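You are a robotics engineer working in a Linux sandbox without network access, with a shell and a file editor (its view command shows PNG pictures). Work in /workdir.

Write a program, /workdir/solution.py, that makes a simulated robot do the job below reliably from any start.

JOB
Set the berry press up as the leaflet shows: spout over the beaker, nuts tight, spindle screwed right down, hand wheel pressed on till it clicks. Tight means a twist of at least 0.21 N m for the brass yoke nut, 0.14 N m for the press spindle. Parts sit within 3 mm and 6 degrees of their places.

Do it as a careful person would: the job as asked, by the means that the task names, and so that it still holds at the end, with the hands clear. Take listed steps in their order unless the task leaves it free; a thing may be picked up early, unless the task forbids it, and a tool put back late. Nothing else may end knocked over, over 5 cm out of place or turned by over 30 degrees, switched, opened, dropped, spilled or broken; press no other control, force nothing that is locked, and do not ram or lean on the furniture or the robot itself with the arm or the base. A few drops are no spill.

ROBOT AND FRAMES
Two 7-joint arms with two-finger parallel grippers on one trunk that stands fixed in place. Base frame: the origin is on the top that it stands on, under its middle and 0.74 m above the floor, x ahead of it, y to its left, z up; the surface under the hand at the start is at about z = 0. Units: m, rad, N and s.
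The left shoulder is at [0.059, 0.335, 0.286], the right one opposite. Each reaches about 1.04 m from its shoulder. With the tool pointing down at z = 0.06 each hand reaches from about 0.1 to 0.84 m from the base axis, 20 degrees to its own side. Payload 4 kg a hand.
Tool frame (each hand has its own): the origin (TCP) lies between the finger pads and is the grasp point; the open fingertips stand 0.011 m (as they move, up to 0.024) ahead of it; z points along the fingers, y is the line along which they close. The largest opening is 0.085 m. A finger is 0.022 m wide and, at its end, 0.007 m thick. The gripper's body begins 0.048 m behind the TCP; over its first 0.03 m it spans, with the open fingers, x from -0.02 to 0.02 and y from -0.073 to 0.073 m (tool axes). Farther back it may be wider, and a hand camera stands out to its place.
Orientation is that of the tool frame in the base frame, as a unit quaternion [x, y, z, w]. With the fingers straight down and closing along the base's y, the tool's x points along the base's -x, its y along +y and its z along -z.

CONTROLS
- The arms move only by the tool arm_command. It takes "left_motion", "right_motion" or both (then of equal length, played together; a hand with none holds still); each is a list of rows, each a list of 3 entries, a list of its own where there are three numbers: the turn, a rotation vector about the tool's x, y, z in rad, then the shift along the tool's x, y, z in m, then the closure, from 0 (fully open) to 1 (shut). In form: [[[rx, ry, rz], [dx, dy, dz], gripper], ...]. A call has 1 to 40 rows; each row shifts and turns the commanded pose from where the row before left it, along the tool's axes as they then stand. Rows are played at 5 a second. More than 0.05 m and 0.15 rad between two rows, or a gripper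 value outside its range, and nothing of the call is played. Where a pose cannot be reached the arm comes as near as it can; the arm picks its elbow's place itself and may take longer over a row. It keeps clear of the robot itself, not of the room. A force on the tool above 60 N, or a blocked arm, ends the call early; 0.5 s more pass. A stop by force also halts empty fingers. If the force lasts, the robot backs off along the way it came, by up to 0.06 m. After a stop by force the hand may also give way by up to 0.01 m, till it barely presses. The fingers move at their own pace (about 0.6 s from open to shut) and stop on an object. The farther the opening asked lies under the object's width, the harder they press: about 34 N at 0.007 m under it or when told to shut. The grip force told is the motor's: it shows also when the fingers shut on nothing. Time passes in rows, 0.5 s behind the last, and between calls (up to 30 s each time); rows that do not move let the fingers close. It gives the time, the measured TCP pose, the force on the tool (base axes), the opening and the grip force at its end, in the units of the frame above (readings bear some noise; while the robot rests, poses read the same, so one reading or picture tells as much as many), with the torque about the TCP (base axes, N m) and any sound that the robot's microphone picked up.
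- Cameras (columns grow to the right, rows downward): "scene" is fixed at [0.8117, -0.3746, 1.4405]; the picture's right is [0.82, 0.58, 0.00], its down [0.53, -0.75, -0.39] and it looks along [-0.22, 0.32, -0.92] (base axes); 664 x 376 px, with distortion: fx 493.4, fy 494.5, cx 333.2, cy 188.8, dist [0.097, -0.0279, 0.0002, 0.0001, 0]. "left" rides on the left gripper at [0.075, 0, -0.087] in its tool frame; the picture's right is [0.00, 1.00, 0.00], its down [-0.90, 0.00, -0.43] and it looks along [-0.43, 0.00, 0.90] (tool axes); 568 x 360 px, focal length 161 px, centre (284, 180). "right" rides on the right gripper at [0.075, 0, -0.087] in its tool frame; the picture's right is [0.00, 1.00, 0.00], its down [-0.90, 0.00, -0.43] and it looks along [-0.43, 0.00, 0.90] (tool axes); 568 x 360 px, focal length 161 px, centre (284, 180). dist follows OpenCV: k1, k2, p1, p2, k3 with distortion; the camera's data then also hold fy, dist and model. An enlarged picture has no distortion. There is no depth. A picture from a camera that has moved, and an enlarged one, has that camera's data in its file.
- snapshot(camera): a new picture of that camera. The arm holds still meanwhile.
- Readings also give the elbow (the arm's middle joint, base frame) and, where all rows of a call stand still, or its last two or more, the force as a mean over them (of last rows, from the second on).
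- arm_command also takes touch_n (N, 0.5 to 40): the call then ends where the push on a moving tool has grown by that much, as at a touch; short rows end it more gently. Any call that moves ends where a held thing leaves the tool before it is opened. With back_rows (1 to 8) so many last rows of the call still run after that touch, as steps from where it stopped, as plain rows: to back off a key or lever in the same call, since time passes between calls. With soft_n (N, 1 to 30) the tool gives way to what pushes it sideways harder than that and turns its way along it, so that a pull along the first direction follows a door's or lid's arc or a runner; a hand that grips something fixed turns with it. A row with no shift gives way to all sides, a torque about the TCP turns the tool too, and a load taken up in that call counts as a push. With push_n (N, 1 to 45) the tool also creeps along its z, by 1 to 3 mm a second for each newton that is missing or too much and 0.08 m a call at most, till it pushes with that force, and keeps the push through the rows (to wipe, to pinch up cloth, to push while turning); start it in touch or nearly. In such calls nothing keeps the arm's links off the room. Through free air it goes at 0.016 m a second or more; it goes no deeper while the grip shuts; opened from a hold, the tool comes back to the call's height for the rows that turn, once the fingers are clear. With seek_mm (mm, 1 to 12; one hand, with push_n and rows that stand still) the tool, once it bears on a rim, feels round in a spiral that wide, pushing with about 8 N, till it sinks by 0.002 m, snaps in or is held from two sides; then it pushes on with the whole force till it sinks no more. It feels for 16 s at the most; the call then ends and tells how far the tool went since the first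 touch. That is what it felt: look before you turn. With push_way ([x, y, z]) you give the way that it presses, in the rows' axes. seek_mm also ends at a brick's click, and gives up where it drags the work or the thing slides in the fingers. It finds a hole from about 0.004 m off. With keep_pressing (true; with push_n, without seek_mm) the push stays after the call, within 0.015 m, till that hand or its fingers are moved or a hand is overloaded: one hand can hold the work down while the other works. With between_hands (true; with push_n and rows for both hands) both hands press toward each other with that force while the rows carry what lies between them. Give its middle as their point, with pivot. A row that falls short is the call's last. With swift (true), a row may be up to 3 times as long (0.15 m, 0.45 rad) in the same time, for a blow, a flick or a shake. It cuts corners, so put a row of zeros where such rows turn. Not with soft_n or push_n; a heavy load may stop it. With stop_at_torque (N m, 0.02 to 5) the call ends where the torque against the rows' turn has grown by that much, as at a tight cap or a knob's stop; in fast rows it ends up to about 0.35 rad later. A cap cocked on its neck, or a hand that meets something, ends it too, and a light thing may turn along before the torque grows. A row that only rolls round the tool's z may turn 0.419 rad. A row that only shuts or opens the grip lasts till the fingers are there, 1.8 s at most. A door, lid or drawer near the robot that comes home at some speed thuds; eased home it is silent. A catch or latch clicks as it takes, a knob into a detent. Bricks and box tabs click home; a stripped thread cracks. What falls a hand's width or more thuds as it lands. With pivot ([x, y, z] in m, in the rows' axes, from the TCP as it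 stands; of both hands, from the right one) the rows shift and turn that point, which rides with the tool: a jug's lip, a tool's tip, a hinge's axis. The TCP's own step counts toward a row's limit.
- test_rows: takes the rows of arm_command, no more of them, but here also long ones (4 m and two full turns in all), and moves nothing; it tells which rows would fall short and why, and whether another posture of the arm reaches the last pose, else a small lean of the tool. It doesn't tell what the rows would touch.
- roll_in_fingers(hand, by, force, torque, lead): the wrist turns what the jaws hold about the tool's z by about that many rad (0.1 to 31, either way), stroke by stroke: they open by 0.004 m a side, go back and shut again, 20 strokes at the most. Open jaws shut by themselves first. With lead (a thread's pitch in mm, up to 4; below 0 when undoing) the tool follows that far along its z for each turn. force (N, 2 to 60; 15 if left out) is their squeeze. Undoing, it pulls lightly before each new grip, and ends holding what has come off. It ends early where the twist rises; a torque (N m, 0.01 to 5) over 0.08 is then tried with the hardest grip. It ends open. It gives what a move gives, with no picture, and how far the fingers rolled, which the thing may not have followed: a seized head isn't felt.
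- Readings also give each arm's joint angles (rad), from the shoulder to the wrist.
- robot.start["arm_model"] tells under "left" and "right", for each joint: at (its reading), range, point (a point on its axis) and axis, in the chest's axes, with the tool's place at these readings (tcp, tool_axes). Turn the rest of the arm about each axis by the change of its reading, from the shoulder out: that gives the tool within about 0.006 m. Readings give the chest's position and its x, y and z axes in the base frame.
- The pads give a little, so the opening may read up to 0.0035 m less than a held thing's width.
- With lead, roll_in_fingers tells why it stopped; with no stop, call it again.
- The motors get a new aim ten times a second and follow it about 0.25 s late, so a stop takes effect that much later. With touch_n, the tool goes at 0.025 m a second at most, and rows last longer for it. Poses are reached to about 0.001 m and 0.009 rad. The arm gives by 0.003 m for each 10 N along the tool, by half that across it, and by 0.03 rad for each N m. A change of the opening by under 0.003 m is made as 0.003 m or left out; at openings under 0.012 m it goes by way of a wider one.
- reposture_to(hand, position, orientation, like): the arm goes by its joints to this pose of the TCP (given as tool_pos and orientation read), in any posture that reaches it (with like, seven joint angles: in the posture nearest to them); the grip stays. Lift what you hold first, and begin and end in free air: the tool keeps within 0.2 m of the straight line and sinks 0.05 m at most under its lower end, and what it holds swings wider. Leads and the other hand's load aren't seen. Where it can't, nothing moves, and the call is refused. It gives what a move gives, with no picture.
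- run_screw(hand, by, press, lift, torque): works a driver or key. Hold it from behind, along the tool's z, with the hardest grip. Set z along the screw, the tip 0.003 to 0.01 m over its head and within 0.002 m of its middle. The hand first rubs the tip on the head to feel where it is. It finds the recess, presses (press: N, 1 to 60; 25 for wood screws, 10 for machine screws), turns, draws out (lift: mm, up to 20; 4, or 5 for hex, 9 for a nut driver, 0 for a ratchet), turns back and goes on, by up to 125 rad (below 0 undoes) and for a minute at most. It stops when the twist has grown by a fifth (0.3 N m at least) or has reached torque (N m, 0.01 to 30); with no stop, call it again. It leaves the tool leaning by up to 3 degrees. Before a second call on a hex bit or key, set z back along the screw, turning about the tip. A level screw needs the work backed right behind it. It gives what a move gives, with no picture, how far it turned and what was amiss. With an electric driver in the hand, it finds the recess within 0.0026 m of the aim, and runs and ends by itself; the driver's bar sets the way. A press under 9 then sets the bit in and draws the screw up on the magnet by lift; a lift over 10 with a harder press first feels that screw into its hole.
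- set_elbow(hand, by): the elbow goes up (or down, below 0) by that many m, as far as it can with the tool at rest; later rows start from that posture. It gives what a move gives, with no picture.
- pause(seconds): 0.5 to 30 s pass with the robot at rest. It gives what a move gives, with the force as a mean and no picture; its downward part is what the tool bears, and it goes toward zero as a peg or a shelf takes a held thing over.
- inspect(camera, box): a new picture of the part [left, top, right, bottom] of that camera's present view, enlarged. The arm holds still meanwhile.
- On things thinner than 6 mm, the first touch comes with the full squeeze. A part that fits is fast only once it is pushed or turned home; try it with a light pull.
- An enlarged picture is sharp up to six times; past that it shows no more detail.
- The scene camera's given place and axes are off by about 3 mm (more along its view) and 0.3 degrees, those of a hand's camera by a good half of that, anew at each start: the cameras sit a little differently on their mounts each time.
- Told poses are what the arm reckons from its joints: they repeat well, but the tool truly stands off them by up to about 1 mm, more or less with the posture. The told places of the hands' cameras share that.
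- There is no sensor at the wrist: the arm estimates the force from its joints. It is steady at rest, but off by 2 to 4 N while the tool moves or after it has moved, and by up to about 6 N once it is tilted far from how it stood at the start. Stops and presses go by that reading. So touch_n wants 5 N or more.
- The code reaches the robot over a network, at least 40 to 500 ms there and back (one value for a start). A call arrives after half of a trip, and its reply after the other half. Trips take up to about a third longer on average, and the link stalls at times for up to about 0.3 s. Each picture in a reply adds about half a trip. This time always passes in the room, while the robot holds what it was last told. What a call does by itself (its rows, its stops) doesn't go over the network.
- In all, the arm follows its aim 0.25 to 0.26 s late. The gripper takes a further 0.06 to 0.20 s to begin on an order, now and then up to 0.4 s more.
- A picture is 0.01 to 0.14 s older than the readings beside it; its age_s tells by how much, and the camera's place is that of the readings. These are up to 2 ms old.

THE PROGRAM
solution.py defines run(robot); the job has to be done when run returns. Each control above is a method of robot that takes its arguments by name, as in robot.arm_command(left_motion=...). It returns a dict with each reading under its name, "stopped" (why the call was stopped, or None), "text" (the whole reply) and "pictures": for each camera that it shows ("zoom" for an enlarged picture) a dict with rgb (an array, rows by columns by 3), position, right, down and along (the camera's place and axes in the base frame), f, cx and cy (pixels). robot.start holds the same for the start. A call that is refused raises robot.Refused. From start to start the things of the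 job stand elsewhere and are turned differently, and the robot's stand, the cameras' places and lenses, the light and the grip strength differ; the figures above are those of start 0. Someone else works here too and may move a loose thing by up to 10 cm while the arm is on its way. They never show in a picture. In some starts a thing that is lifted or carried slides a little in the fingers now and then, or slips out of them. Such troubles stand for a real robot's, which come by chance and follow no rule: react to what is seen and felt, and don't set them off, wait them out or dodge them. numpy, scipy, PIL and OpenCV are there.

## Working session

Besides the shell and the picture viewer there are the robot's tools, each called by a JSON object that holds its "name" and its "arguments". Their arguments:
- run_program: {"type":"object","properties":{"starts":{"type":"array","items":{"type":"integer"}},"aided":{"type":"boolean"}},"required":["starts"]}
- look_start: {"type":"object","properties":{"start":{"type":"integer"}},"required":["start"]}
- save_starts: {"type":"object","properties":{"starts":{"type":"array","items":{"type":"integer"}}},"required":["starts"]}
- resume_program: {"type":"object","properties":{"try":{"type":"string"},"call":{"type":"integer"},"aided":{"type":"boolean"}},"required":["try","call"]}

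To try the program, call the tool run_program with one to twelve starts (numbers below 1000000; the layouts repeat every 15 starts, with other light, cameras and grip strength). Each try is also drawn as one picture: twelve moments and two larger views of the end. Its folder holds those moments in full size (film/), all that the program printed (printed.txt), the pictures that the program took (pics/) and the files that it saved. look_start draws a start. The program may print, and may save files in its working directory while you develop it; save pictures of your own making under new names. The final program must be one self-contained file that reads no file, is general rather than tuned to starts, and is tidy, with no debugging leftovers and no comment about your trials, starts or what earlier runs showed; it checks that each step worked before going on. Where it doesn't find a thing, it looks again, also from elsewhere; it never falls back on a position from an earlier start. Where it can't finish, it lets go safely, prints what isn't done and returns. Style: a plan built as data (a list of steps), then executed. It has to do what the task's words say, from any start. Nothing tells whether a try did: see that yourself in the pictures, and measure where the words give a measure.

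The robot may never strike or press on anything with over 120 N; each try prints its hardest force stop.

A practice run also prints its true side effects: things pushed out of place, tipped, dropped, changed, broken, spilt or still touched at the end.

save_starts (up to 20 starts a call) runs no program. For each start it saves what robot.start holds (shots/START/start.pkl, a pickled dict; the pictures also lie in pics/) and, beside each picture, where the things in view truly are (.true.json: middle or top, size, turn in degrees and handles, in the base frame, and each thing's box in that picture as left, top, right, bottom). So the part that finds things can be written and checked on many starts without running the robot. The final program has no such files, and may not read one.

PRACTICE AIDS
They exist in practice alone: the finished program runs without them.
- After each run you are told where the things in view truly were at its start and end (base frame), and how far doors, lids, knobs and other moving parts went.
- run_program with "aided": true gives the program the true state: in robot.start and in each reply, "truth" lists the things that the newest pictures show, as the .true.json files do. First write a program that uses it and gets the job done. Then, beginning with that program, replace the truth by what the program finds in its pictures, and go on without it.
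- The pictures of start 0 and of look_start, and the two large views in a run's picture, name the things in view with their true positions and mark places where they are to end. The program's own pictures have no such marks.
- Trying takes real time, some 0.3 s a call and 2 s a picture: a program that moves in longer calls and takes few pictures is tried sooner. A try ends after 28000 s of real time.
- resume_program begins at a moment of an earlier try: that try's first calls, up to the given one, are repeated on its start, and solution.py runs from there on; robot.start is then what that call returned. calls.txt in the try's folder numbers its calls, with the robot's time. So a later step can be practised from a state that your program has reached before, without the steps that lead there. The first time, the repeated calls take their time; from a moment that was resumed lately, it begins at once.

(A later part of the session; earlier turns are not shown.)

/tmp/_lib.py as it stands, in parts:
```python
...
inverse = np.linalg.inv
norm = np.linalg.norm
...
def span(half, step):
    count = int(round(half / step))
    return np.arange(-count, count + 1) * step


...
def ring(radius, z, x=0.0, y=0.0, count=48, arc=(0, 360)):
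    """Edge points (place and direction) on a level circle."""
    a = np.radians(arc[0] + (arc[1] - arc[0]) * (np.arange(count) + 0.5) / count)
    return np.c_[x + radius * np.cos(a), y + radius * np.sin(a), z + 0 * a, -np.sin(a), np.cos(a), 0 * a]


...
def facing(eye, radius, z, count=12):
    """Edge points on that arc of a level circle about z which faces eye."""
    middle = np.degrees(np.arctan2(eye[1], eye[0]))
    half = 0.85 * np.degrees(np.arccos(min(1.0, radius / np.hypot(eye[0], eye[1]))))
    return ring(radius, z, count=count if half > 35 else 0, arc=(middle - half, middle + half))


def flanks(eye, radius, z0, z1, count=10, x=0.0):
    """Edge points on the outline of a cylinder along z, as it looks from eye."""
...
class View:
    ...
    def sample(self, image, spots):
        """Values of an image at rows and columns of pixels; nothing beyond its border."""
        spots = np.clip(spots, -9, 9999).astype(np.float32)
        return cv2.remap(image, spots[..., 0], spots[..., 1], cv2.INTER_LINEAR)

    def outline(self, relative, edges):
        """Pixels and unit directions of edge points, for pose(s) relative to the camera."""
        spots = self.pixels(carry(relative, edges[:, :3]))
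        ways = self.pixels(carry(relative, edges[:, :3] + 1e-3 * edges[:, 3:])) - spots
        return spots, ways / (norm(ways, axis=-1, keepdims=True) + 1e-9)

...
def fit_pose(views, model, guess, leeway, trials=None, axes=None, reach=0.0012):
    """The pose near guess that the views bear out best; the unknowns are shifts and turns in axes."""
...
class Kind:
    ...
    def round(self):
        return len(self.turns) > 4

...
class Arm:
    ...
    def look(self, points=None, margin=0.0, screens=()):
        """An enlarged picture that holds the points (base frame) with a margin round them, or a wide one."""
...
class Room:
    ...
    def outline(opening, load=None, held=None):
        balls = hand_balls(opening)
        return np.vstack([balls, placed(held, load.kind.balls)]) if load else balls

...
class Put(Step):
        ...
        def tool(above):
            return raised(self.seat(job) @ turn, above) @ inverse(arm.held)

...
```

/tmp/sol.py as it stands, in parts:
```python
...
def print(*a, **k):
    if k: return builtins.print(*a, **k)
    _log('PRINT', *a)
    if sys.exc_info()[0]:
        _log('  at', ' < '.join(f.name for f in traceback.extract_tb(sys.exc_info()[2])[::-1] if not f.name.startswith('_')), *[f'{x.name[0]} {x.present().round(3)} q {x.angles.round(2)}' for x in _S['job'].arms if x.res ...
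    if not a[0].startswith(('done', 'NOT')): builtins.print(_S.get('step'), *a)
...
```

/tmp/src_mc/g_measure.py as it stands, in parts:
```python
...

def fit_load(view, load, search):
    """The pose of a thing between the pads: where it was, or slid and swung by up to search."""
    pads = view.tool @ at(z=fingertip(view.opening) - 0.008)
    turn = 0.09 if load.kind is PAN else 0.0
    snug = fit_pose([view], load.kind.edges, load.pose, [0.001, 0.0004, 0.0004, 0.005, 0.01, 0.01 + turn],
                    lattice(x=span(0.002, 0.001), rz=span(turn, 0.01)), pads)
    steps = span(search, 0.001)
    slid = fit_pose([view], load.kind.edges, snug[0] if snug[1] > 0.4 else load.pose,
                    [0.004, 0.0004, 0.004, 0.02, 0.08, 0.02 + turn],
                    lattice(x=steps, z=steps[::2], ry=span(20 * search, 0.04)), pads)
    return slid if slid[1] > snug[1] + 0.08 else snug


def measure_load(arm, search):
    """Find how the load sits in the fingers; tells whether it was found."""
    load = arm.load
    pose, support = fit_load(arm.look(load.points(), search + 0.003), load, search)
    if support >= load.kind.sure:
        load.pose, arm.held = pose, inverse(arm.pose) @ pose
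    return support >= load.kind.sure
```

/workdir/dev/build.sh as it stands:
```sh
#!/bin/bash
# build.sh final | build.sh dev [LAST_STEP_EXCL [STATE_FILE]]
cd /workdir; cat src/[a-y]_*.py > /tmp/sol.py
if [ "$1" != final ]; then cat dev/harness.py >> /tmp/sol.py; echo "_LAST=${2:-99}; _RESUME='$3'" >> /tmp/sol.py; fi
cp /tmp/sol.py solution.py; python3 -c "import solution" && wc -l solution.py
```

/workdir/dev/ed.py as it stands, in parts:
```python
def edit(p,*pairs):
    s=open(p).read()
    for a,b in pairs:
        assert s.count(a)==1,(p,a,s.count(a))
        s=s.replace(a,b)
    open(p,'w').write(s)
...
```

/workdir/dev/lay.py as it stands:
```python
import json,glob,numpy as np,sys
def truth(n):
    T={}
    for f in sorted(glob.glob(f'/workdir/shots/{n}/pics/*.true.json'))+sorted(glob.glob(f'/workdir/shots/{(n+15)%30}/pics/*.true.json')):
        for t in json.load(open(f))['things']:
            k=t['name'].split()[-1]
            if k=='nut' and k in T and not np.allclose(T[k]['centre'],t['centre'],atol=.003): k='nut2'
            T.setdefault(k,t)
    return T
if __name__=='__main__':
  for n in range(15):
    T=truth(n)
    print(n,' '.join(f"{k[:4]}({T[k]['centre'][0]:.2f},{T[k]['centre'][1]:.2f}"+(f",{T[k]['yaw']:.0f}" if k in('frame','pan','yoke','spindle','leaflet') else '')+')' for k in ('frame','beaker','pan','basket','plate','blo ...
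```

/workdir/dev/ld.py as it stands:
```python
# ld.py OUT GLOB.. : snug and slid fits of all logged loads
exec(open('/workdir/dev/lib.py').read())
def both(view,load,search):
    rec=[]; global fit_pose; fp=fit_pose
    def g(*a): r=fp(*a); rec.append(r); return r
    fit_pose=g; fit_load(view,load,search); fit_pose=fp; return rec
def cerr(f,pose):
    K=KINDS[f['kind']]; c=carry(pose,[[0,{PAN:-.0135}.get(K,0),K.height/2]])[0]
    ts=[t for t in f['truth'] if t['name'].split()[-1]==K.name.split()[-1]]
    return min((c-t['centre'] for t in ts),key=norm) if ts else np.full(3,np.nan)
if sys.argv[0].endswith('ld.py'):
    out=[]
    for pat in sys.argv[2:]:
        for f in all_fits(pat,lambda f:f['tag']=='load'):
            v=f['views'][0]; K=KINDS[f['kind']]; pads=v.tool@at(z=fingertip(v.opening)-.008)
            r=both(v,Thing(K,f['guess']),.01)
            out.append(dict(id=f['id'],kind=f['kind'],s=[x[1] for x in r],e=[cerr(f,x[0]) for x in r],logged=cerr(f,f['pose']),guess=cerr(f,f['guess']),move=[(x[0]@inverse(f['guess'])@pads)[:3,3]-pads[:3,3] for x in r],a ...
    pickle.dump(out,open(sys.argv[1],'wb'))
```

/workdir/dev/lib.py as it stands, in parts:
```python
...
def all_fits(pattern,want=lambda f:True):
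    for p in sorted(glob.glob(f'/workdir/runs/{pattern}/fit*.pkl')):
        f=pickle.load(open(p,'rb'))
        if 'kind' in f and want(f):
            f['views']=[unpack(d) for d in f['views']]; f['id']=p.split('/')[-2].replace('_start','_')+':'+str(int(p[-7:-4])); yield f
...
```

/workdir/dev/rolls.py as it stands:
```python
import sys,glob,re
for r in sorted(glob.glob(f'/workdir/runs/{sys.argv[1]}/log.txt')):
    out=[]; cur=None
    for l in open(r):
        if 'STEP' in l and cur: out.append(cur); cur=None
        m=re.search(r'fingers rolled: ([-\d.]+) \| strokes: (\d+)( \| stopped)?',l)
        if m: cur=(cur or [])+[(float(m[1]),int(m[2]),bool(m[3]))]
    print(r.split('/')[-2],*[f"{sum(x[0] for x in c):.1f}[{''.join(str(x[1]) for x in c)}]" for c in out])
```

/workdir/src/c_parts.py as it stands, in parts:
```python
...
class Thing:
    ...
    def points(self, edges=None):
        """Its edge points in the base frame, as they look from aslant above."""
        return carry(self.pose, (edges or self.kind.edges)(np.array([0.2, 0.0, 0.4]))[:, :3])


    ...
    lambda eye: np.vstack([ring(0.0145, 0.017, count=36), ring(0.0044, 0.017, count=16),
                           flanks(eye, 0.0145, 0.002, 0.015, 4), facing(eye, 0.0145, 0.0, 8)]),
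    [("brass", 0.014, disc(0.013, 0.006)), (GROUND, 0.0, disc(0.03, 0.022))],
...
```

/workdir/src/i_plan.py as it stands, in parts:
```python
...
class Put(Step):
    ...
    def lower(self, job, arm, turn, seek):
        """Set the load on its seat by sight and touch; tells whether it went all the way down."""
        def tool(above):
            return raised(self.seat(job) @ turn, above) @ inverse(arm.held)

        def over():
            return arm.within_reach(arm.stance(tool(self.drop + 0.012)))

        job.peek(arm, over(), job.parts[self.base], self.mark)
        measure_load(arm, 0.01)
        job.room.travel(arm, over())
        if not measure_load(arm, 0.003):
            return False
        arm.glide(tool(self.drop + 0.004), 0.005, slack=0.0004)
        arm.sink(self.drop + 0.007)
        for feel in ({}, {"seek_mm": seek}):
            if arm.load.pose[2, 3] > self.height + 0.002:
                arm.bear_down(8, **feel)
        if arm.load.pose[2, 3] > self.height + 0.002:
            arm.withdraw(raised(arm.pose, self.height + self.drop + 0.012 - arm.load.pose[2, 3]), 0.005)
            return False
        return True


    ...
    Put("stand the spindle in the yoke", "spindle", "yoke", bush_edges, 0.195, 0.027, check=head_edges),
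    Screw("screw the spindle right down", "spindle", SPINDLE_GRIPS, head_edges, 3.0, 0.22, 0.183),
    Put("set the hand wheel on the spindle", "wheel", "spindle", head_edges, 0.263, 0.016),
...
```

View /tmp/m.png

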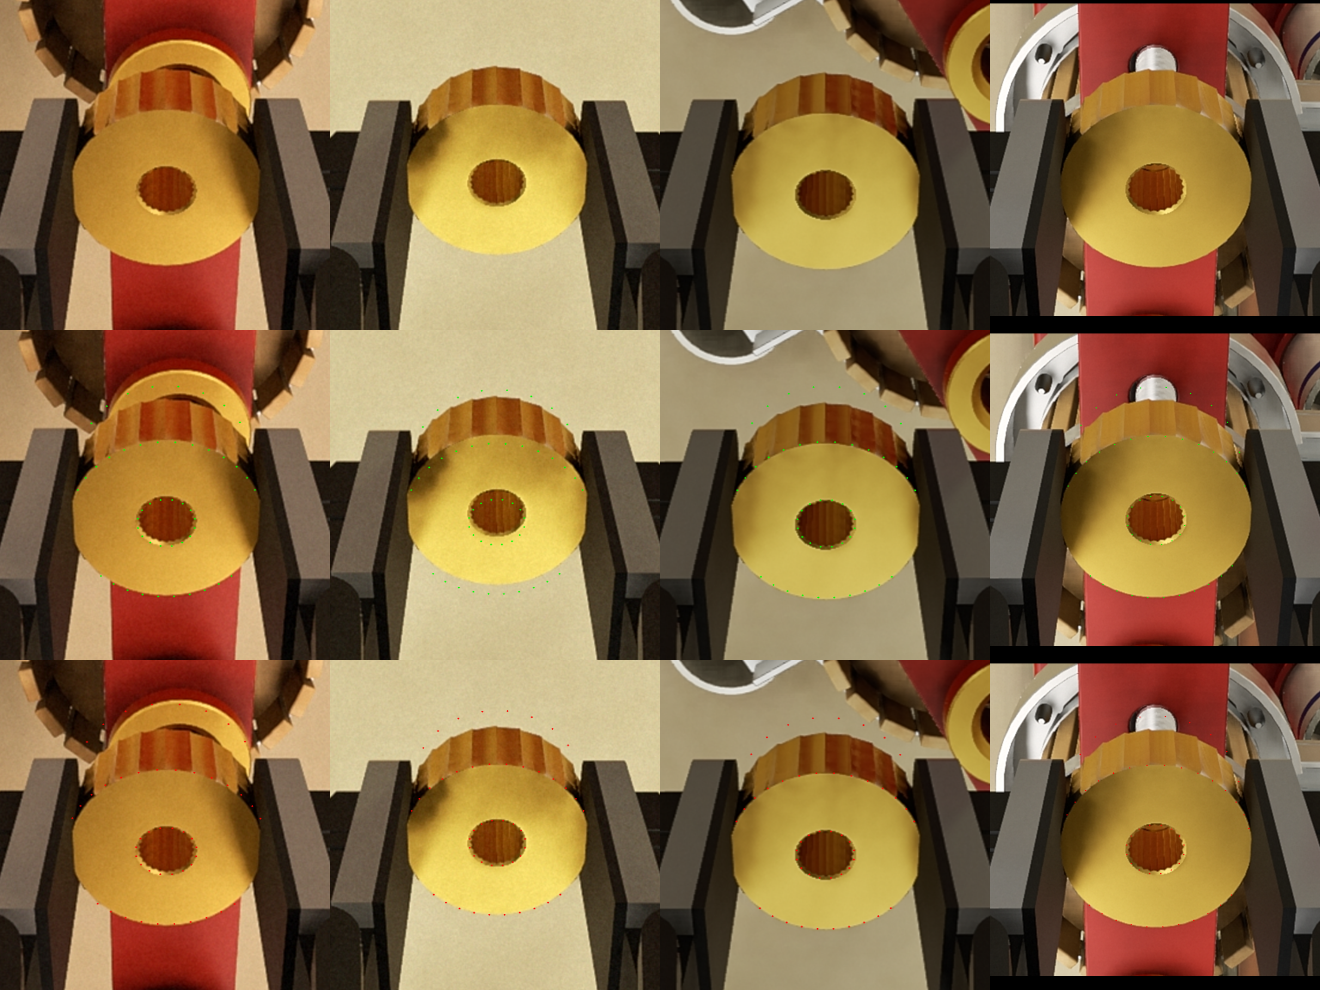

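```bash
cd /workdir && cat > /tmp/t.py <<'E'
exec(open('/workdir/dev/lib.py').read())
for want,name in ((lambda f:f['kind']=='NUT' and f['caller']=='locate','locate'),(lambda f:f['kind']=='NUT' and f['tag']=='load','load')):
    out=[]
    for f in all_fits('031_*',want):
        v=f['views'][0]; P=f['pose'] if name=='locate' else v.tool@f['nominal']
        top=lambda eye:np.vstack([ring(.0145,.017,count=36),ring(.0044,.017,count=16)])
        P,s=fit_pose([v],top,P,[.002,.002,.0003,0,0,0]); rel=inverse(v.camera)@P; eye=inverse(rel)[:3,3]
        zs=np.arange(-.002,.012,.0005); sc=[]
        for z in zs:
            e=facing(eye,.0145,z,16)
            if len(e)<8: break
            sp,w=v.outline(rel,e); g=cv2.GaussianBlur(v.tones,(0,0),1); n=w[:,::-1]*[1,-1]
            sc.append(norm((v.sample(g,(sp+n)[None])-v.sample(g,(sp-n)[None]))[0],axis=1).mean())
        if len(sc)==len(zs): out.append(np.array(sc)/max(sc))
    print(name,len(out)); print(np.c_[zs*1000,np.mean(out,0)].T.round(2))
E
python3 /tmp/t.py
```

```text
locate 53
[[-2.   -1.5  -1.   -0.5   0.    0.5   1.    1.5   2.    2.5   3.    3.5   4.    4.5   5.    5.5   6.    6.5   7.    7.5   8.    8.5   9.    9.5  10.   10.5  11.   11.5 ]
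 [ 0.32  0.33  0.35  0.36  0.37  0.39  0.41  0.43  0.47  0.51  0.57  0.66  0.78  0.92  0.97  0.83  0.62  0.44  0.32  0.26  0.24  0.23  0.24  0.24  0.24  0.24  0.25  0.27]]
load 48
[[-2.   -1.5  -1.   -0.5   0.    0.5   1.    1.5   2.    2.5   3.    3.5   4.    4.5   5.    5.5   6.    6.5   7.    7.5   8.    8.5   9.    9.5  10.   10.5  11.   11.5 ]
 [ 0.12  0.12  0.12  0.12  0.13  0.12  0.12  0.12  0.12  0.14  0.18  0.25  0.36  0.61  0.91  0.87  0.6   0.39  0.29  0.24  0.22  0.22  0.21  0.2   0.18  0.18  0.17  0.17]]
```

```bash
cd /workdir && cat > /tmp/e.py <<'E'
exec(open('/workdir/dev/ed.py').read())
edit('src/c_parts.py',('flanks(eye, 0.0145, 0.002, 0.015, 4), facing(eye, 0.0145, 0.0, 8)]),','flanks(eye, 0.0145, 0.007, 0.015, 3), facing(eye, 0.0145, 0.0051, 12)]),'))
edit('src/g_measure.py',
('def fit_load(view, load, search):','def fit_load(view, load):'),
('or slid and swung by up to search.','or slid and swung a little.'),
('    steps = span(search, 0.001)\n    slid','    steps = span(0.012, 0.001)\n    slid'),
('ry=span(20 * search, 0.04)), pads)','ry=span(0.2, 0.04)), pads)'),
('def measure_load(arm, search):','def measure_load(arm):'),
('fit_load(arm.look(load.points(), search + 0.003), load, search)','fit_load(arm.look(load.points(), 0.013), load)'))
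edit('src/h_job.py',('measure_load(arm, 0.01)','measure_load(arm)'))
edit('src/i_plan.py',('measure_load(arm, 0.01)','measure_load(arm)'),('measure_load(arm, 0.003)','measure_load(arm)'),('3.0, 0.22, 0.183','3.0, 0.26, 0.183'))
edit('dev/ld.py',('fit_load(view,load,search); fit','fit_load(view,load); fit'))
E
python3 /tmp/e.py; export OMP_NUM_THREADS=1 OPENBLAS_NUM_THREADS=1; (python3 dev/ld.py /tmp/ld1.pkl '031_*' '025_*' & python3 dev/ld.py /tmp/ld2.pkl '029_*' '028_*'; wait); cat > /tmp/t.py <<'E'
import pickle,numpy as np
np.set_printoptions(precision=1,suppress=True)
L=pickle.load(open('/tmp/ld1.pkl','rb'))+pickle.load(open('/tmp/ld2.pkl','rb')); n=np.linalg.norm; print(len(L))
for r in L:
    pick=int(r['s'][1]>r['s'][0]+.08); e=[n(x)*1000 for x in r['e']]
    if (e[pick]>2.3 or n(r['logged'])>.0026): print(r['id'],r['kind'],'pick',pick,'s %.2f %.2f'%tuple(r['s']),'e %.1f %.1f'%tuple(e),'logged %.1f'%(n(r['logged'])*1000),'move',r['move'][1]*1000,'%.1f'%np.degrees(r['ang'][1]))
for k in sorted({r['kind'] for r in L}):
    R=[r for r in L if r['kind']==k]; print(k,len(R),np.percentile([max(r['s']) for r in R],[0,5,50]).round(2).tolist())
E
python3 /tmp/t.py
```

```text
897
031_27:20 BASKET pick 1 s 0.36 0.64 e 6.0 1.0 logged 3.4 move [ 0.4 -0.4 -5.8] 0.7
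031_45:56 NUT pick 0 s 0.92 0.90 e 2.9 1.3 logged 3.1 move [ 0.4  0.2 -1.9] 0.3
031_45:57 NUT pick 0 s 0.94 0.96 e 2.8 1.6 logged 3.0 move [-0.7 -0.6 -1.2] 0.6
025_59:12 PAN pick 0 s 0.89 0.93 e 2.7 3.0 logged 2.7 move [-2.5 -0.6 -1.5] 2.3
025_67:13 PAN pick 1 s 0.56 0.74 e 3.1 2.4 logged 2.4 move [-0.7  1.  -1.2] 2.1
025_69:51 NUT pick 0 s 0.92 0.94 e 2.9 2.7 logged 3.1 move [-0.3 -0.3 -0.2] 0.5
025_69:52 NUT pick 0 s 0.96 0.96 e 2.7 2.8 logged 2.7 move [0.  0.  0.1] 0.2
029_74:59 NUT pick 0 s 0.77 0.77 e 2.5 2.1 logged 2.5 move [ 0.7  0.1 -0.6] 0.1
029_90:44 NUT pick 0 s 0.88 0.88 e 2.5 3.3 logged 2.4 move [ 0.6 -0.   0.8] 0.6
029_91:44 NUT pick 0 s 0.72 0.77 e 1.2 1.0 logged 2.8 move [-0.1  0.  -0.1] 0.7
029_91:51 NUT pick 0 s 0.81 0.83 e 1.3 1.4 logged 8.0 move [0.5 0.  0.1] 0.2
029_91:52 NUT pick 1 s 0.65 0.85 e 8.8 2.8 logged 5.3 move [-4.5 -0.2 -3.9] 3.8
029_91:54 NUT pick 1 s 0.71 0.83 e 4.2 1.8 logged 4.4 move [-1.9 -0.1 -2.2] 0.4
029_91:55 NUT pick 0 s 0.81 0.85 e 4.3 2.1 logged 4.5 move [-1.7 -0.1 -1.9] 0.9
029_91:57 NUT pick 1 s 0.75 0.85 e 4.1 2.1 logged 4.3 move [-1.8 -0.  -1.8] 0.3
029_92:20 BASKET pick 0 s 0.60 0.68 e 3.4 0.2 logged 3.4 move [ 0.3  0.  -1.9] 3.2
029_93:7 BEAKER pick 0 s 0.74 0.82 e 2.9 3.0 logged 2.9 move [-1.   2.2 -1.9] 3.7
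029_93:8 BEAKER pick 1 s 0.83 0.93 e 3.1 1.1 logged 3.1 move [ 0.   0.  -2.2] 0.9
028_72:44 NUT pick 0 s 0.92 0.94 e 2.4 1.9 logged 2.6 move [-0.2 -0.1 -0.5] 0.6
028_72:63 SPINDLE pick 0 s 0.70 0.77 e 0.3 3.3 logged 3.2 move [ 2.7 -3.7  1.1] 2.3
BASKET 92 [0.55, 0.64, 0.72]
BEAKER 94 [0.69, 0.78, 0.91]
BLOCK 90 [0.85, 0.89, 0.95]
NUT 166 [0.74, 0.81, 0.89]
PAN 102 [0.63, 0.67, 0.88]
PLATE 90 [0.68, 0.76, 0.86]
SPINDLE 101 [0.57, 0.63, 0.75]
WHEEL 78 [0.78, 0.83, 0.91]
YOKE 84 [0.56, 0.63, 0.79]
```

```bash
cd /workdir; dev/build.sh dev
```

```text
2196 solution.py
```

{"name": "run_program", "arguments": {"starts": [100,101,102,103,104,105,106,107,108,109,110,111], "aided": true}}

```text
start 100: the program ran to its end; ended at 1332 s after 605 calls; force stops 0; side effects: none; picture: runs/035_start100/film.png
truly, at the start (base frame, m): berry press frame middle [0.514, -0.025, 0.116], turned 4.0 degrees; juice beaker middle [0.349, -0.14, 0.028], turned -137.0 degrees; juice pan middle [0.221, -0.022, 0.016], turned 86.0 degrees; currant basket middle [0.618, -0.205, 0.038], turned -20.0 degrees; press plate middle [0.774, -0.167, 0.014], turned 32.0 degrees; pressure block middle [0.53, 0.133, 0.015], turned 95.0 degrees; press yoke middle [0.219, 0.109, 0.011], turned 2.0 degrees; brass yoke nut middle [0.485, -0.163, 0.009], turned -136.0 degrees; brass yoke nut middle [0.371, -0.055, 0.009], turned 167.0 degrees; press spindle middle [0.673, 0.061, 0.015], turned -47.0 degrees; black hand wheel middle [0.925, 0.043, 0.014], turned -74.0 degrees; press leaflet middle [0.462, 0.296, 0.133], turned 1.0 degrees
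truly, at the end (base frame, m): berry press frame middle [0.514, -0.025, 0.116], turned 4.0 degrees; juice beaker middle [0.518, -0.078, 0.042], turned -149.0 degrees; juice pan middle [0.513, -0.004, 0.094], turned 2.0 degrees; currant basket middle [0.512, 0.01, 0.127], turned -17.0 degrees; press plate middle [0.512, 0.009, 0.153], turned 51.0 degrees; pressure block middle [0.513, 0.009, 0.166], turned 99.0 degrees; press yoke middle [0.512, 0.009, 0.211], turned 3.0 degrees; brass yoke nut middle [0.434, 0.005, 0.224], turned -156.0 degrees; brass yoke nut middle [0.59, 0.014, 0.224], turned -138.0 degrees; press spindle middle [0.512, 0.009, 0.229], turned -75.0 degrees; black hand wheel middle [0.925, 0.043, 0.014], turned -74.0 degrees; press leaflet middle [0.462, 0.296, 0.133], turned 1.0 degrees
8   the nut slipped out of the fingers
10   the spindle does not seem to sit in its place
10   the spindle is not where it was seen
10   no hand can look at the spindle
10   no hand can look at the spindle
10   no hand can look at the spindle
10   no hand can look at the spindle
10   no hand can look at the spindle
10   no hand can look at the spindle
10 stopped: 8 attempts failed

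start 101: the program ran to its end; ended at 1437 s after 608 calls; force stops 0; side effects: none; picture: runs/035_start101/film.png
truly, at the start (base frame, m): berry press frame middle [0.587, 0.118, 0.116], turned -90.0 degrees; juice beaker middle [0.776, 0.212, 0.028], turned 15.0 degrees; juice pan middle [0.854, 0.01, 0.016], turned -73.0 degrees; currant basket middle [0.326, 0.092, 0.038], turned -174.0 degrees; press plate middle [0.163, 0.169, 0.014], turned 144.0 degrees; pressure block middle [0.155, -0.003, 0.015], turned 170.0 degrees; press yoke middle [0.665, -0.13, 0.011], turned -3.0 degrees; brass yoke nut middle [0.728, 0.087, 0.009], turned 65.0 degrees; brass yoke nut middle [0.646, -0.038, 0.009], turned 124.0 degrees; press spindle middle [0.461, 0.005, 0.011], turned -6.0 degrees; black hand wheel middle [0.193, -0.105, 0.014], turned -20.0 degrees; press leaflet middle [0.506, -0.321, 0.133], turned 180.0 degrees; spindle holder middle [0.37, -0.1, 0.02], turned 180.0 degrees
truly, at the end (base frame, m): berry press frame middle [0.587, 0.119, 0.116], turned -90.0 degrees; juice beaker middle [0.534, 0.119, 0.042], turned 15.0 degrees; juice pan middle [0.609, 0.119, 0.094], turned -90.0 degrees; currant basket middle [0.622, 0.118, 0.127], turned -173.0 degrees; press plate middle [0.623, 0.119, 0.153], turned 69.0 degrees; pressure block middle [0.623, 0.118, 0.166], turned -175.0 degrees; press yoke middle [0.622, 0.119, 0.211], turned -89.0 degrees; brass yoke nut middle [0.621, 0.197, 0.224], turned 88.0 degrees; brass yoke nut middle [0.622, 0.041, 0.224], turned 100.0 degrees; press spindle middle [0.622, 0.119, 0.231], turned 114.0 degrees; black hand wheel middle [0.622, 0.119, 0.276], turned 40.0 degrees; press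 leaflet middle [0.506, -0.321, 0.133], turned 180.0 degrees; spindle holder middle [0.37, -0.1, 0.02], turned 180.0 degrees
1   the juice pan is not where it was seen

start 102: the program ran to its end; ended at 1218 s after 523 calls; force stops 0; side effects: none; picture: runs/035_start102/film.png
truly, at the start (base frame, m): berry press frame middle [0.352, -0.144, 0.116], turned -39.0 degrees; juice beaker middle [0.167, -0.268, 0.028], turned 127.0 degrees; juice pan middle [0.105, 0.126, 0.016], turned -50.0 degrees; currant basket middle [0.503, -0.321, 0.038], turned -67.0 degrees; press plate middle [0.621, -0.483, 0.014], turned -53.0 degrees; pressure block middle [0.348, -0.378, 0.015], turned -94.0 degrees; press yoke middle [0.355, 0.261, 0.011], turned 77.0 degrees; brass yoke nut middle [0.18, -0.16, 0.009], turned -137.0 degrees; brass yoke nut middle [0.448, -0.016, 0.009], turned 117.0 degrees; press spindle middle [0.628, -0.181, 0.011], turned 169.0 degrees; black hand wheel middle [0.71, -0.346, 0.014], turned -125.0 degrees; press leaflet middle [0.612, 0.036, 0.133], turned -46.0 degrees; spindle holder middle [0.552, -0.198, 0.02], turned -45.0 degrees
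truly, at the end (base frame, m): berry press frame middle [0.352, -0.144, 0.116], turned -39.0 degrees; juice beaker middle [0.319, -0.186, 0.042], turned 44.0 degrees; juice pan middle [0.366, -0.127, 0.094], turned -39.0 degrees; currant basket middle [0.374, -0.117, 0.127], turned -61.0 degrees; press plate middle [0.375, -0.116, 0.153], turned -2.0 degrees; pressure block middle [0.375, -0.116, 0.166], turned -43.0 degrees; press yoke middle [0.374, -0.116, 0.211], turned 141.0 degrees; brass yoke nut middle [0.313, -0.068, 0.224], turned -169.0 degrees; brass yoke nut middle [0.435, -0.165, 0.224], turned 100.0 degrees; press spindle middle [0.374, -0.116, 0.231], turned -45.0 degrees; black hand wheel middle [0.374, -0.116, 0.276], turned -89.0 degrees; press leaflet middle [0.612, 0.036, 0.133], turned -46.0 degrees

start 103: the program ran to its end; ended at 1440 s after 568 calls; force stops 0; side effects: none; picture: runs/035_start103/film.png
truly, at the start (base frame, m): berry press frame middle [0.492, 0.064, 0.116], turned 98.0 degrees; juice beaker middle [0.427, -0.214, 0.028], turned 61.0 degrees; juice pan middle [0.183, -0.104, 0.016], turned 172.0 degrees; currant basket middle [0.707, 0.0, 0.038], turned 178.0 degrees; press plate middle [0.672, -0.213, 0.014], turned 161.0 degrees; pressure block middle [0.842, 0.131, 0.015], turned 121.0 degrees; press yoke middle [0.184, 0.237, 0.011], turned -96.0 degrees; brass yoke nut middle [0.354, -0.012, 0.009], turned 176.0 degrees; brass yoke nut middle [0.354, 0.096, 0.009], turned 158.0 degrees; press spindle middle [0.731, 0.095, 0.015], turned -50.0 degrees; black hand wheel middle [0.846, -0.009, 0.014], turned 172.0 degrees; press leaflet middle [0.486, 0.316, 0.133], turned 1.0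 degrees; spindle holder middle [0.68, 0.1, 0.02], turned 0.0 degrees
truly, at the end (base frame, m): berry press frame middle [0.492, 0.064, 0.116], turned 98.0 degrees; juice beaker middle [0.544, 0.072, 0.042], turned 69.0 degrees; juice pan middle [0.47, 0.061, 0.094], turned 97.0 degrees; currant basket middle [0.457, 0.059, 0.127], turned 81.0 degrees; press plate middle [0.457, 0.059, 0.153], turned -161.0 degrees; pressure block middle [0.456, 0.06, 0.166], turned 99.0 degrees; press yoke middle [0.457, 0.06, 0.211], turned -82.0 degrees; brass yoke nut middle [0.446, 0.137, 0.224], turned -126.0 degrees; brass yoke nut middle [0.468, -0.018, 0.224], turned 53.0 degrees; press spindle middle [0.457, 0.06, 0.231], turned 117.0 degrees; black hand wheel middle [0.457, 0.06, 0.276], turned -165.0 degrees; press leaflet middle [0.486, 0.316, 0.133], turned 1.0 degrees

start 104: the program ran to its end; ended at 1306 s after 591 calls; force stops 0; side effects: none; picture: runs/035_start104/film.png
truly, at the start (base frame, m): berry press frame middle [0.49, 0.015, 0.116], turned 180.0 degrees; juice beaker middle [0.628, 0.083, 0.028], turned 177.0 degrees; juice pan middle [0.866, -0.005, 0.016], turned -80.0 degrees; currant basket middle [0.302, 0.104, 0.038], turned -8.0 degrees; press plate middle [0.134, 0.088, 0.014], turned -28.0 degrees; pressure block middle [0.147, -0.006, 0.015], turned 175.0 degrees; press yoke middle [0.637, -0.149, 0.011], turned -8.0 degrees; brass yoke nut middle [0.646, -0.062, 0.009], turned 139.0 degrees; brass yoke nut middle [0.437, -0.133, 0.009], turned 72.0 degrees; press spindle middle [0.293, -0.102, 0.018], turned 29.0 degrees; black hand wheel middle [0.184, -0.188, 0.014], turned -146.0 degrees; press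 leaflet middle [0.484, -0.307, 0.133], turned 177.0 degrees; spindle holder middle [0.32, -0.1, 0.02], turned -180.0 degrees
truly, at the end (base frame, m): berry press frame middle [0.49, 0.015, 0.116], turned 180.0 degrees; juice beaker middle [0.489, 0.068, 0.042], turned 117.0 degrees; juice pan middle [0.49, -0.006, 0.094], turned 180.0 degrees; currant basket middle [0.491, -0.019, 0.127], turned -53.0 degrees; press plate middle [0.49, -0.02, 0.153], turned -117.0 degrees; pressure block middle [0.49, -0.019, 0.166], turned 150.0 degrees; press yoke middle [0.49, -0.02, 0.211], turned 0.0 degrees; brass yoke nut middle [0.568, -0.02, 0.224], turned 97.0 degrees; brass yoke nut middle [0.412, -0.02, 0.224], turned 106.0 degrees; press spindle middle [0.49, -0.02, 0.231], turned -55.0 degrees; black hand wheel middle [0.49, -0.02, 0.276], turned -71.0 degrees; press leaflet middle [0.484, -0.307, 0.133], turned 177.0 degrees; spindle holder middle [0.32, -0.1, 0.02], turned 180.0 degrees

start 105: the program ran to its end; ended at 1431 s after 613 calls; force stops 0; side effects: none; picture: runs/035_start105/film.png
truly, at the start (base frame, m): berry press frame middle [0.516, -0.018, 0.116], turned -1.0 degrees; juice beaker middle [0.255, -0.109, 0.028], turned -170.0 degrees; juice pan middle [0.214, 0.044, 0.016], turned -167.0 degrees; currant basket middle [0.486, -0.195, 0.038], turned 44.0 degrees; press plate middle [0.645, -0.179, 0.014], turned -62.0 degrees; pressure block middle [0.535, 0.131, 0.015], turned -34.0 degrees; press yoke middle [0.2, 0.251, 0.011], turned 5.0 degrees; brass yoke nut middle [0.361, -0.004, 0.009], turned -129.0 degrees; brass yoke nut middle [0.437, 0.119, 0.009], turned -179.0 degrees; press spindle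 middle [0.72, 0.145, 0.011], turned -117.0 degrees; black hand wheel middle [0.929, 0.08, 0.014], turned -128.0 degrees; press leaflet middle [0.548, 0.319, 0.133], turned 0.0 degrees
truly, at the end (base frame, m): berry press frame middle [0.516, -0.018, 0.116], turned -1.0 degrees; juice beaker middle [0.515, -0.07, 0.042], turned 173.0 degrees; juice pan middle [0.517, 0.004, 0.094], turned -1.0 degrees; currant basket middle [0.517, 0.017, 0.127], turned 42.0 degrees; press plate middle [0.518, 0.018, 0.153], turned -33.0 degrees; pressure block middle [0.518, 0.018, 0.166], turned -50.0 degrees; press yoke middle [0.518, 0.017, 0.211], turned -1.0 degrees; brass yoke nut middle [0.595, 0.015, 0.224], turned -47.0 degrees; brass yoke nut middle [0.439, 0.018, 0.224], turned 111.0 degrees; press spindle middle [0.518, 0.017, 0.231], turned 51.0 degrees; black hand wheel middle [0.518, 0.017, 0.276], turned -145.0 degrees; press leaflet middle [0.548, 0.319, 0.133], turned 0.0 degrees
1   the juice pan is not where it was seen

start 106: the program ran to its end; ended at 1632 s after 673 calls; force stops 0; side effects: none; picture: runs/035_start106/film.png
truly, at the start (base frame, m): berry press frame middle [0.486, 0.031, 0.116], turned -177.0 degrees; juice beaker middle [0.567, -0.13, 0.028], turned 42.0 degrees; juice pan middle [0.18, -0.139, 0.016], turned -36.0 degrees; currant basket middle [0.517, -0.233, 0.038], turned 87.0 degrees; press plate middle [0.681, -0.274, 0.014], turned 3.0 degrees; pressure block middle [0.741, -0.153, 0.015], turned -91.0 degrees; press yoke middle [0.161, 0.125, 0.011], turned -8.0 degrees; brass yoke nut middle [0.372, -0.122, 0.009], turned -55.0 degrees; brass yoke nut middle [0.334, 0.037, 0.009],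 turned -179.0 degrees; press spindle middle [0.728, 0.094, 0.015], turned 176.0 degrees; black hand wheel middle [0.918, 0.1, 0.014], turned -165.0 degrees; press leaflet middle [0.51, 0.308, 0.133], turned 0.0 degrees; spindle holder middle [0.728, 0.041, 0.02], turned 25.0 degrees
truly, at the end (base frame, m): berry press frame middle [0.486, 0.031, 0.116], turned -177.0 degrees; juice beaker middle [0.483, 0.084, 0.042], turned 89.0 degrees; juice pan middle [0.486, 0.01, 0.094], turned -177.0 degrees; currant basket middle [0.488, -0.003, 0.127], turned 89.0 degrees; press plate middle [0.488, -0.004, 0.153], turned 51.0 degrees; pressure block middle [0.487, -0.004, 0.166], turned -52.0 degrees; press yoke middle [0.488, -0.005, 0.211], turned 3.0 degrees; brass yoke nut middle [0.565, 0.0, 0.224], turned -16.0 degrees; brass yoke nut middle [0.409, -0.008, 0.224], turned 84.0 degrees; press spindle middle [0.488, -0.005, 0.231], turned 1.0 degrees; black hand wheel middle [0.488, -0.005, 0.276], turned 168.0 degrees; press leaflet middle [0.51, 0.309, 0.133], turned 0.0 degrees
4   the pressure block slipped out of the fingers
10   the spindle slipped out of the fingers

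start 107: the program ran to its end; ended at 1412 s after 542 calls; force stops 0; side effects: none; picture: runs/035_start107/film.png
truly, at the start (base frame, m): berry press frame middle [0.464, 0.054, 0.116], turned -174.0 degrees; juice beaker middle [0.714, 0.082, 0.028], turned -34.0 degrees; juice pan middle [0.859, -0.075, 0.016], turned -172.0 degrees; currant basket middle [0.384, 0.222, 0.038], turned 111.0 degrees; press plate middle [0.068, 0.106, 0.014], turned -86.0 degrees; pressure block middle [0.175, 0.025, 0.015], turned -43.0 degrees; press yoke middle [0.58, -0.116, 0.011], turned 2.0 degrees; brass yoke nut middle [0.634, 0.106, 0.009], turned 5.0 degrees; brass yoke nut middle [0.667, 0.008, 0.009], turned 60.0 degrees; press spindle middle [0.261, -0.006, 0.011], turned 150.0 degrees; black hand wheel middle [0.162, -0.189, 0.014], turned 83.0 degrees; press leaflet middle [0.498, -0.3, 0.133], turned -179.0 degrees; spindle holder middle [0.32, -0.1, 0.02], turned 180.0 degrees
truly, at the end (base frame, m): berry press frame middle [0.464, 0.054, 0.116], turned -174.0 degrees; juice beaker middle [0.459, 0.106, 0.042], turned -89.0 degrees; juice pan middle [0.466, 0.033, 0.094], turned -174.0 degrees; currant basket middle [0.467, 0.019, 0.127], turned 57.0 degrees; press plate middle [0.467, 0.019, 0.153], turned 145.0 degrees; pressure block middle [0.467, 0.019, 0.166], turned -71.0 degrees; press yoke middle [0.467, 0.019, 0.211], turned 6.0 degrees; brass yoke nut middle [0.389, 0.012, 0.224], turned -40.0 degrees; brass yoke nut middle [0.545, 0.027, 0.224], turned 71.0 degrees; press spindle middle [0.467, 0.019, 0.231], turned 124.0 degrees; black hand wheel middle [0.467, 0.019, 0.276], turned 177.0 degrees; press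 leaflet middle [0.498, -0.3, 0.133], turned -179.0 degrees; spindle holder middle [0.32, -0.1, 0.02], turned 180.0 degrees

start 108: the program ran to its end; ended at 1605 s after 645 calls; force stops 0; side effects: none; picture: runs/035_start108/film.png
truly, at the start (base frame, m): berry press frame middle [0.59, 0.015, 0.116], turned 180.0 degrees; juice beaker middle [0.817, 0.038, 0.028], turned -162.0 degrees; juice pan middle [0.938, -0.008, 0.016], turned -11.0 degrees; currant basket middle [0.373, 0.063, 0.038], turned -84.0 degrees; press plate middle [0.501, 0.185, 0.014], turned 106.0 degrees; pressure block middle [0.28, 0.121, 0.015], turned 76.0 degrees; press yoke middle [0.597, -0.157, 0.011], turned -160.0 degrees; brass yoke nut middle [0.722, 0.092, 0.009], turned 6.0 degrees; brass yoke nut middle [0.761, -0.136, 0.009], turned 107.0 degrees; press spindle middle [0.385, -0.159, 0.011], turned 94.0 degrees; black hand wheel middle [0.266, -0.188, 0.014], turned 91.0 degrees; spindle holder middle [0.42, -0.1, 0.02], turned 180.0 degrees; press leaflet middle [0.59, -0.321, 0.133], turned 179.0 degrees
truly, at the end (base frame, m): berry press frame middle [0.59, 0.015, 0.116], turned 180.0 degrees; juice beaker middle [0.59, 0.068, 0.042], turned 153.0 degrees; juice pan middle [0.59, -0.007, 0.094], turned -180.0 degrees; currant basket middle [0.59, -0.021, 0.127], turned -134.0 degrees; press plate middle [0.591, -0.02, 0.153], turned 76.0 degrees; pressure block middle [0.591, -0.02, 0.166], turned 46.0 degrees; press yoke middle [0.59, -0.02, 0.211], turned -180.0 degrees; brass yoke nut middle [0.668, -0.02, 0.224], turned -13.0 degrees; brass yoke nut middle [0.512, -0.02, 0.224], turned 79.0 degrees; press spindle middle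 [0.59, -0.02, 0.231], turned 65.0 degrees; black hand wheel middle [0.59, -0.02, 0.276], turned 121.0 degrees; press leaflet middle [0.59, -0.321, 0.133], turned 179.0 degrees; spindle holder middle [0.42, -0.1, 0.02], turned 180.0 degrees
2   the basket is not where it was seen

start 109: the program ran to its end; ended at 1354 s after 561 calls; force stops 0; side effects: none; picture: runs/035_start109/film.png
truly, at the start (base frame, m): berry press frame middle [0.427, -0.058, 0.116], turned -101.0 degrees; juice beaker middle [0.205, -0.002, 0.028], turned -65.0 degrees; juice pan middle [0.354, 0.276, 0.016], turned -102.0 degrees; currant basket middle [0.189, -0.197, 0.038], turned -137.0 degrees; press plate middle [0.212, -0.347, 0.014], turned -143.0 degrees; pressure block middle [0.393, -0.366, 0.015], turned -90.0 degrees; press yoke middle [0.603, 0.257, 0.011], turned 117.0 degrees; brass yoke nut middle [0.289, 0.041, 0.009], turned 95.0 degrees; brass yoke nut middle [0.443, 0.122, 0.009], turned -39.0 degrees; press spindle middle [0.488, -0.263, 0.015], turned -44.0 degrees; black hand wheel middle [0.534, -0.4, 0.014], turned -83.0 degrees; spindle holder middle [0.45, -0.23, 0.02], turned -90.0 degrees; press leaflet middle [0.669, -0.093, 0.133], turned -88.0 degrees
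truly, at the end (base frame, m): berry press frame middle [0.427, -0.058, 0.116], turned -101.0 degrees; juice beaker middle [0.375, -0.048, 0.042], turned -15.0 degrees; juice pan middle [0.448, -0.062, 0.094], turned -101.0 degrees; currant basket middle [0.462, -0.065, 0.127], turned -147.0 degrees; press plate middle [0.462, -0.064, 0.153], turned -109.0 degrees; pressure block middle [0.462, -0.064, 0.166], turned -55.0 degrees; press yoke middle [0.462, -0.064, 0.211], turned 79.0 degrees; brass yoke nut middle [0.476, 0.012, 0.224], turned 93.0 degrees; brass yoke nut middle [0.447, -0.141, 0.224], turned -90.0 degrees; press spindle middle [0.462, -0.064, 0.231], turned 82.0 degrees; black hand wheel middle [0.462, -0.064, 0.276], turned -28.0 degrees

start 110: the program ran to its end; ended at 1632 s after 710 calls; force stops 0; side effects: none; picture: runs/035_start110/film.png
truly, at the start (base frame, m): berry press frame middle [0.49, -0.045, 0.116], turned -3.0 degrees; juice beaker middle [0.387, -0.198, 0.028], turned 132.0 degrees; juice pan middle [0.217, 0.038, 0.016], turned 175.0 degrees; currant basket middle [0.718, -0.102, 0.038], turned -85.0 degrees; press plate middle [0.749, -0.224, 0.014], turned -144.0 degrees; pressure block middle [0.556, 0.12, 0.015], turned 71.0 degrees; press yoke middle [0.275, 0.151, 0.011], turned -3.0 degrees; brass yoke nut middle [0.342, 0.002, 0.009], turned 111.0 degrees; brass yoke nut middle [0.411, 0.121, 0.009], turned 71.0 degrees; press spindle middle [0.716, -0.011, 0.01], turned -95.0 degrees; black hand wheel middle [0.796, 0.124, 0.014], turned -162.0 degrees; press leaflet middle [0.44, 0.311, 0.133], turned 2.0 degrees; spindle holder middle [0.68, 0.1, 0.02], turned 0.0 degrees
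truly, at the end (base frame, m): berry press frame middle [0.49, -0.044, 0.116], turned -3.0 degrees; juice beaker middle [0.487, -0.098, 0.042], turned 115.0 degrees; juice pan middle [0.491, -0.022, 0.094], turned -3.0 degrees; currant basket middle [0.492, -0.009, 0.127], turned -132.0 degrees; press plate middle [0.492, -0.01, 0.153], turned -118.0 degrees; pressure block middle [0.492, -0.01, 0.166], turned 36.0 degrees; press yoke middle [0.492, -0.009, 0.211], turned -3.0 degrees; brass yoke nut middle [0.413, -0.006, 0.224], turned -77.0 degrees; brass yoke nut middle [0.569, -0.013, 0.224], turned -69.0 degrees; press spindle middle [0.492, -0.009, 0.231], turned 69.0 degrees; black hand wheel middle [0.492, -0.009, 0.276], turned 179.0 degrees; press leaflet middle [0.44, 0.311, 0.133], turned 2.0 degrees
6   the nut slipped out of the fingers
6   the nut slipped out of the fingers
8   the nut slipped out of the fingers

start 111: the program ran to its end; ended at 1684 s after 835 calls; force stops 0; side effects: none; picture: runs/035_start111/film.png
truly, at the start (base frame, m): berry press frame middle [0.499, 0.011, 0.116], turned -171.0 degrees; juice beaker middle [0.459, -0.217, 0.028], turned -113.0 degrees; juice pan middle [0.21, -0.118, 0.016], turned -96.0 degrees; currant basket middle [0.717, -0.016, 0.038], turned -66.0 degrees; press plate middle [0.615, -0.16, 0.014], turned -25.0 degrees; pressure block middle [0.836, -0.107, 0.015], turned -35.0 degrees; press yoke middle [0.229, 0.196, 0.011], turned -70.0 degrees; brass yoke nut middle [0.344, 0.016, 0.009], turned -152.0 degrees; brass yoke nut middle [0.344, -0.056, 0.009], turned -149.0 degrees; press spindle middle [0.744, 0.175, 0.011], turned -75.0 degrees; black hand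 wheel middle [0.878, 0.069, 0.014], turned -59.0 degrees; press leaflet middle [0.524, 0.317, 0.133], turned 0.0 degrees; spindle holder middle [0.68, 0.1, 0.02], turned 0.0 degrees
truly, at the end (base frame, m): berry press frame middle [0.499, 0.01, 0.116], turned -171.0 degrees; juice beaker middle [0.491, 0.063, 0.042], turned -46.0 degrees; juice pan middle [0.502, -0.011, 0.094], turned -171.0 degrees; currant basket middle [0.503, -0.024, 0.127], turned -43.0 degrees; press plate middle [0.504, -0.024, 0.153], turned -11.0 degrees; pressure block middle [0.504, -0.024, 0.166], turned -26.0 degrees; press yoke middle [0.504, -0.024, 0.211], turned -171.0 degrees; brass yoke nut middle [0.582, -0.013, 0.224], turned 147.0 degrees; brass yoke nut middle [0.427, -0.036, 0.224], turned -112.0 degrees; press spindle middle [0.504, -0.024, 0.231], turned 37.0 degrees; black hand wheel middle [0.504, -0.024, 0.276], turned -80.0 degrees; press leaflet middle [0.524, 0.317, 0.133], turned 0.0 degrees
0   the beaker is not where it was seen
3   the press plate slipped out of the fingers
10   the spindle slipped out of the fingers
10   the spindle slipped out of the fingers
10   the spindle slipped out of the fingers
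```

```bash
cd /workdir; grep -H FINAL runs/035_*/log.txt | sed 's/runs.035_start//; s/.log.txt:\[[^]]*\]//'; python3 dev/rolls.py '035_*'
```

```text
100 FINAL bea 0.3/-1 pan 0.7/1/-2d bas 0.4/1 pla 1.0/0 blo 1.7/0 yok 1.0/0 nut 0.6/-1 nut 1.5/-1 spi 1.0/-2 t1 whe 414.8/-262
101 FINAL bea 0.0/-1 pan 0.5/1/0d bas 1.0/1 pla 1.0/0 blo 1.4/0 yok 0.0/0 nut 1.0/-1 nut 0.0/-1 spi 0.0/0 whe 0.0/1
102 FINAL bea 0.9/-1 pan 0.6/1/0d bas 0.2/1 pla 1.3/0 blo 1.3/0 yok 0.8/0 nut 0.5/-1 nut 1.0/-1 spi 0.8/0 whe 0.8/1
103 FINAL bea 0.8/-1 pan 0.7/1/-1d bas 0.4/1 pla 0.4/0 blo 1.6/0 yok 0.9/0 nut 0.8/-1 nut 0.2/-1 spi 0.9/0 whe 0.9/1
104 FINAL bea 1.0/-1 pan 0.5/1/0d bas 1.4/1 pla 0.0/0 blo 1.0/0 yok 0.0/0 nut 0.0/-1 nut 0.0/-1 spi 0.0/0 whe 0.0/1
105 FINAL bea 1.0/-1 pan 0.8/1/0d bas 0.4/1 pla 1.7/0 blo 1.7/0 yok 1.4/0 nut 0.7/-1 nut 0.5/-1 spi 1.4/0 whe 1.4/1
106 FINAL bea 0.2/-1 pan 1.2/0/0d bas 1.0/0 pla 0.2/-0 blo 0.8/-0 yok 1.1/-0 nut 0.7/-1 nut 0.9/-1 spi 1.1/-0 whe 1.1/0
107 FINAL bea 0.9/-0 pan 0.5/1/0d bas 0.7/1 pla 0.7/0 blo 0.7/0 yok 0.7/0 nut 1.5/-0 nut 0.4/-0 spi 0.7/0 whe 0.7/1
108 FINAL bea 0.0/-1 pan 0.5/1/0d bas 1.0/1 pla 1.0/0 blo 1.0/0 yok 0.0/0 nut 0.0/-1 nut 0.0/-1 spi 0.0/0 whe 0.0/1
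109 FINAL bea 0.1/-1 pan 0.1/1/0d bas 0.7/1 pla 0.9/0 blo 0.9/0 yok 0.9/0 nut 0.3/-1 nut 0.6/-1 spi 0.9/0 whe 0.9/1
110 FINAL bea 1.1/-0 pan 0.5/1/0d bas 0.2/1 pla 1.0/0 blo 1.0/0 yok 0.2/0 nut 1.4/-0 nut 0.7/-0 spi 0.2/0 whe 0.2/1
111 FINAL bea 0.7/-1 pan 0.4/1/0d bas 1.6/1 pla 0.7/0 blo 0.7/0 yok 0.7/0 nut 0.8/-1 nut 0.9/-1 spi 0.7/0 whe 0.7/1
035_start100 38.0[2222222222223] 38.3[2222222222224]
035_start101 37.6[2222222222223] 38.0[2222222222223] 25.2[222222223]
035_start102 38.0[2222222222223] 38.0[2222222222223] 25.2[222222223]
035_start103 38.0[2222222222223] 38.0[2222222222223] 25.2[222222223]
035_start104 38.5[2222222222223] 38.0[2222222222223] 25.2[222222223]
035_start105 38.0[2222222222223] 38.3[2222222222223] 25.2[222222223]
035_start106 38.0[2222222222223] 38.0[2222222222223] 25.2[222222223]
035_start107 38.0[2222222222223] 38.0[2222222222223] 25.2[222222223]
035_start108 38.0[2222222222223] 37.8[2222222222223] 24.8[222222222]
035_start109 38.0[2222222222223] 38.0[2222222222223] 25.2[222222223]
035_start110 38.0[2222222222223] 38.0[2222222222223] 25.1[222222223]
035_start111 38.3[2222222222223] 38.0[2222222222223] 25.2[222222223]
```

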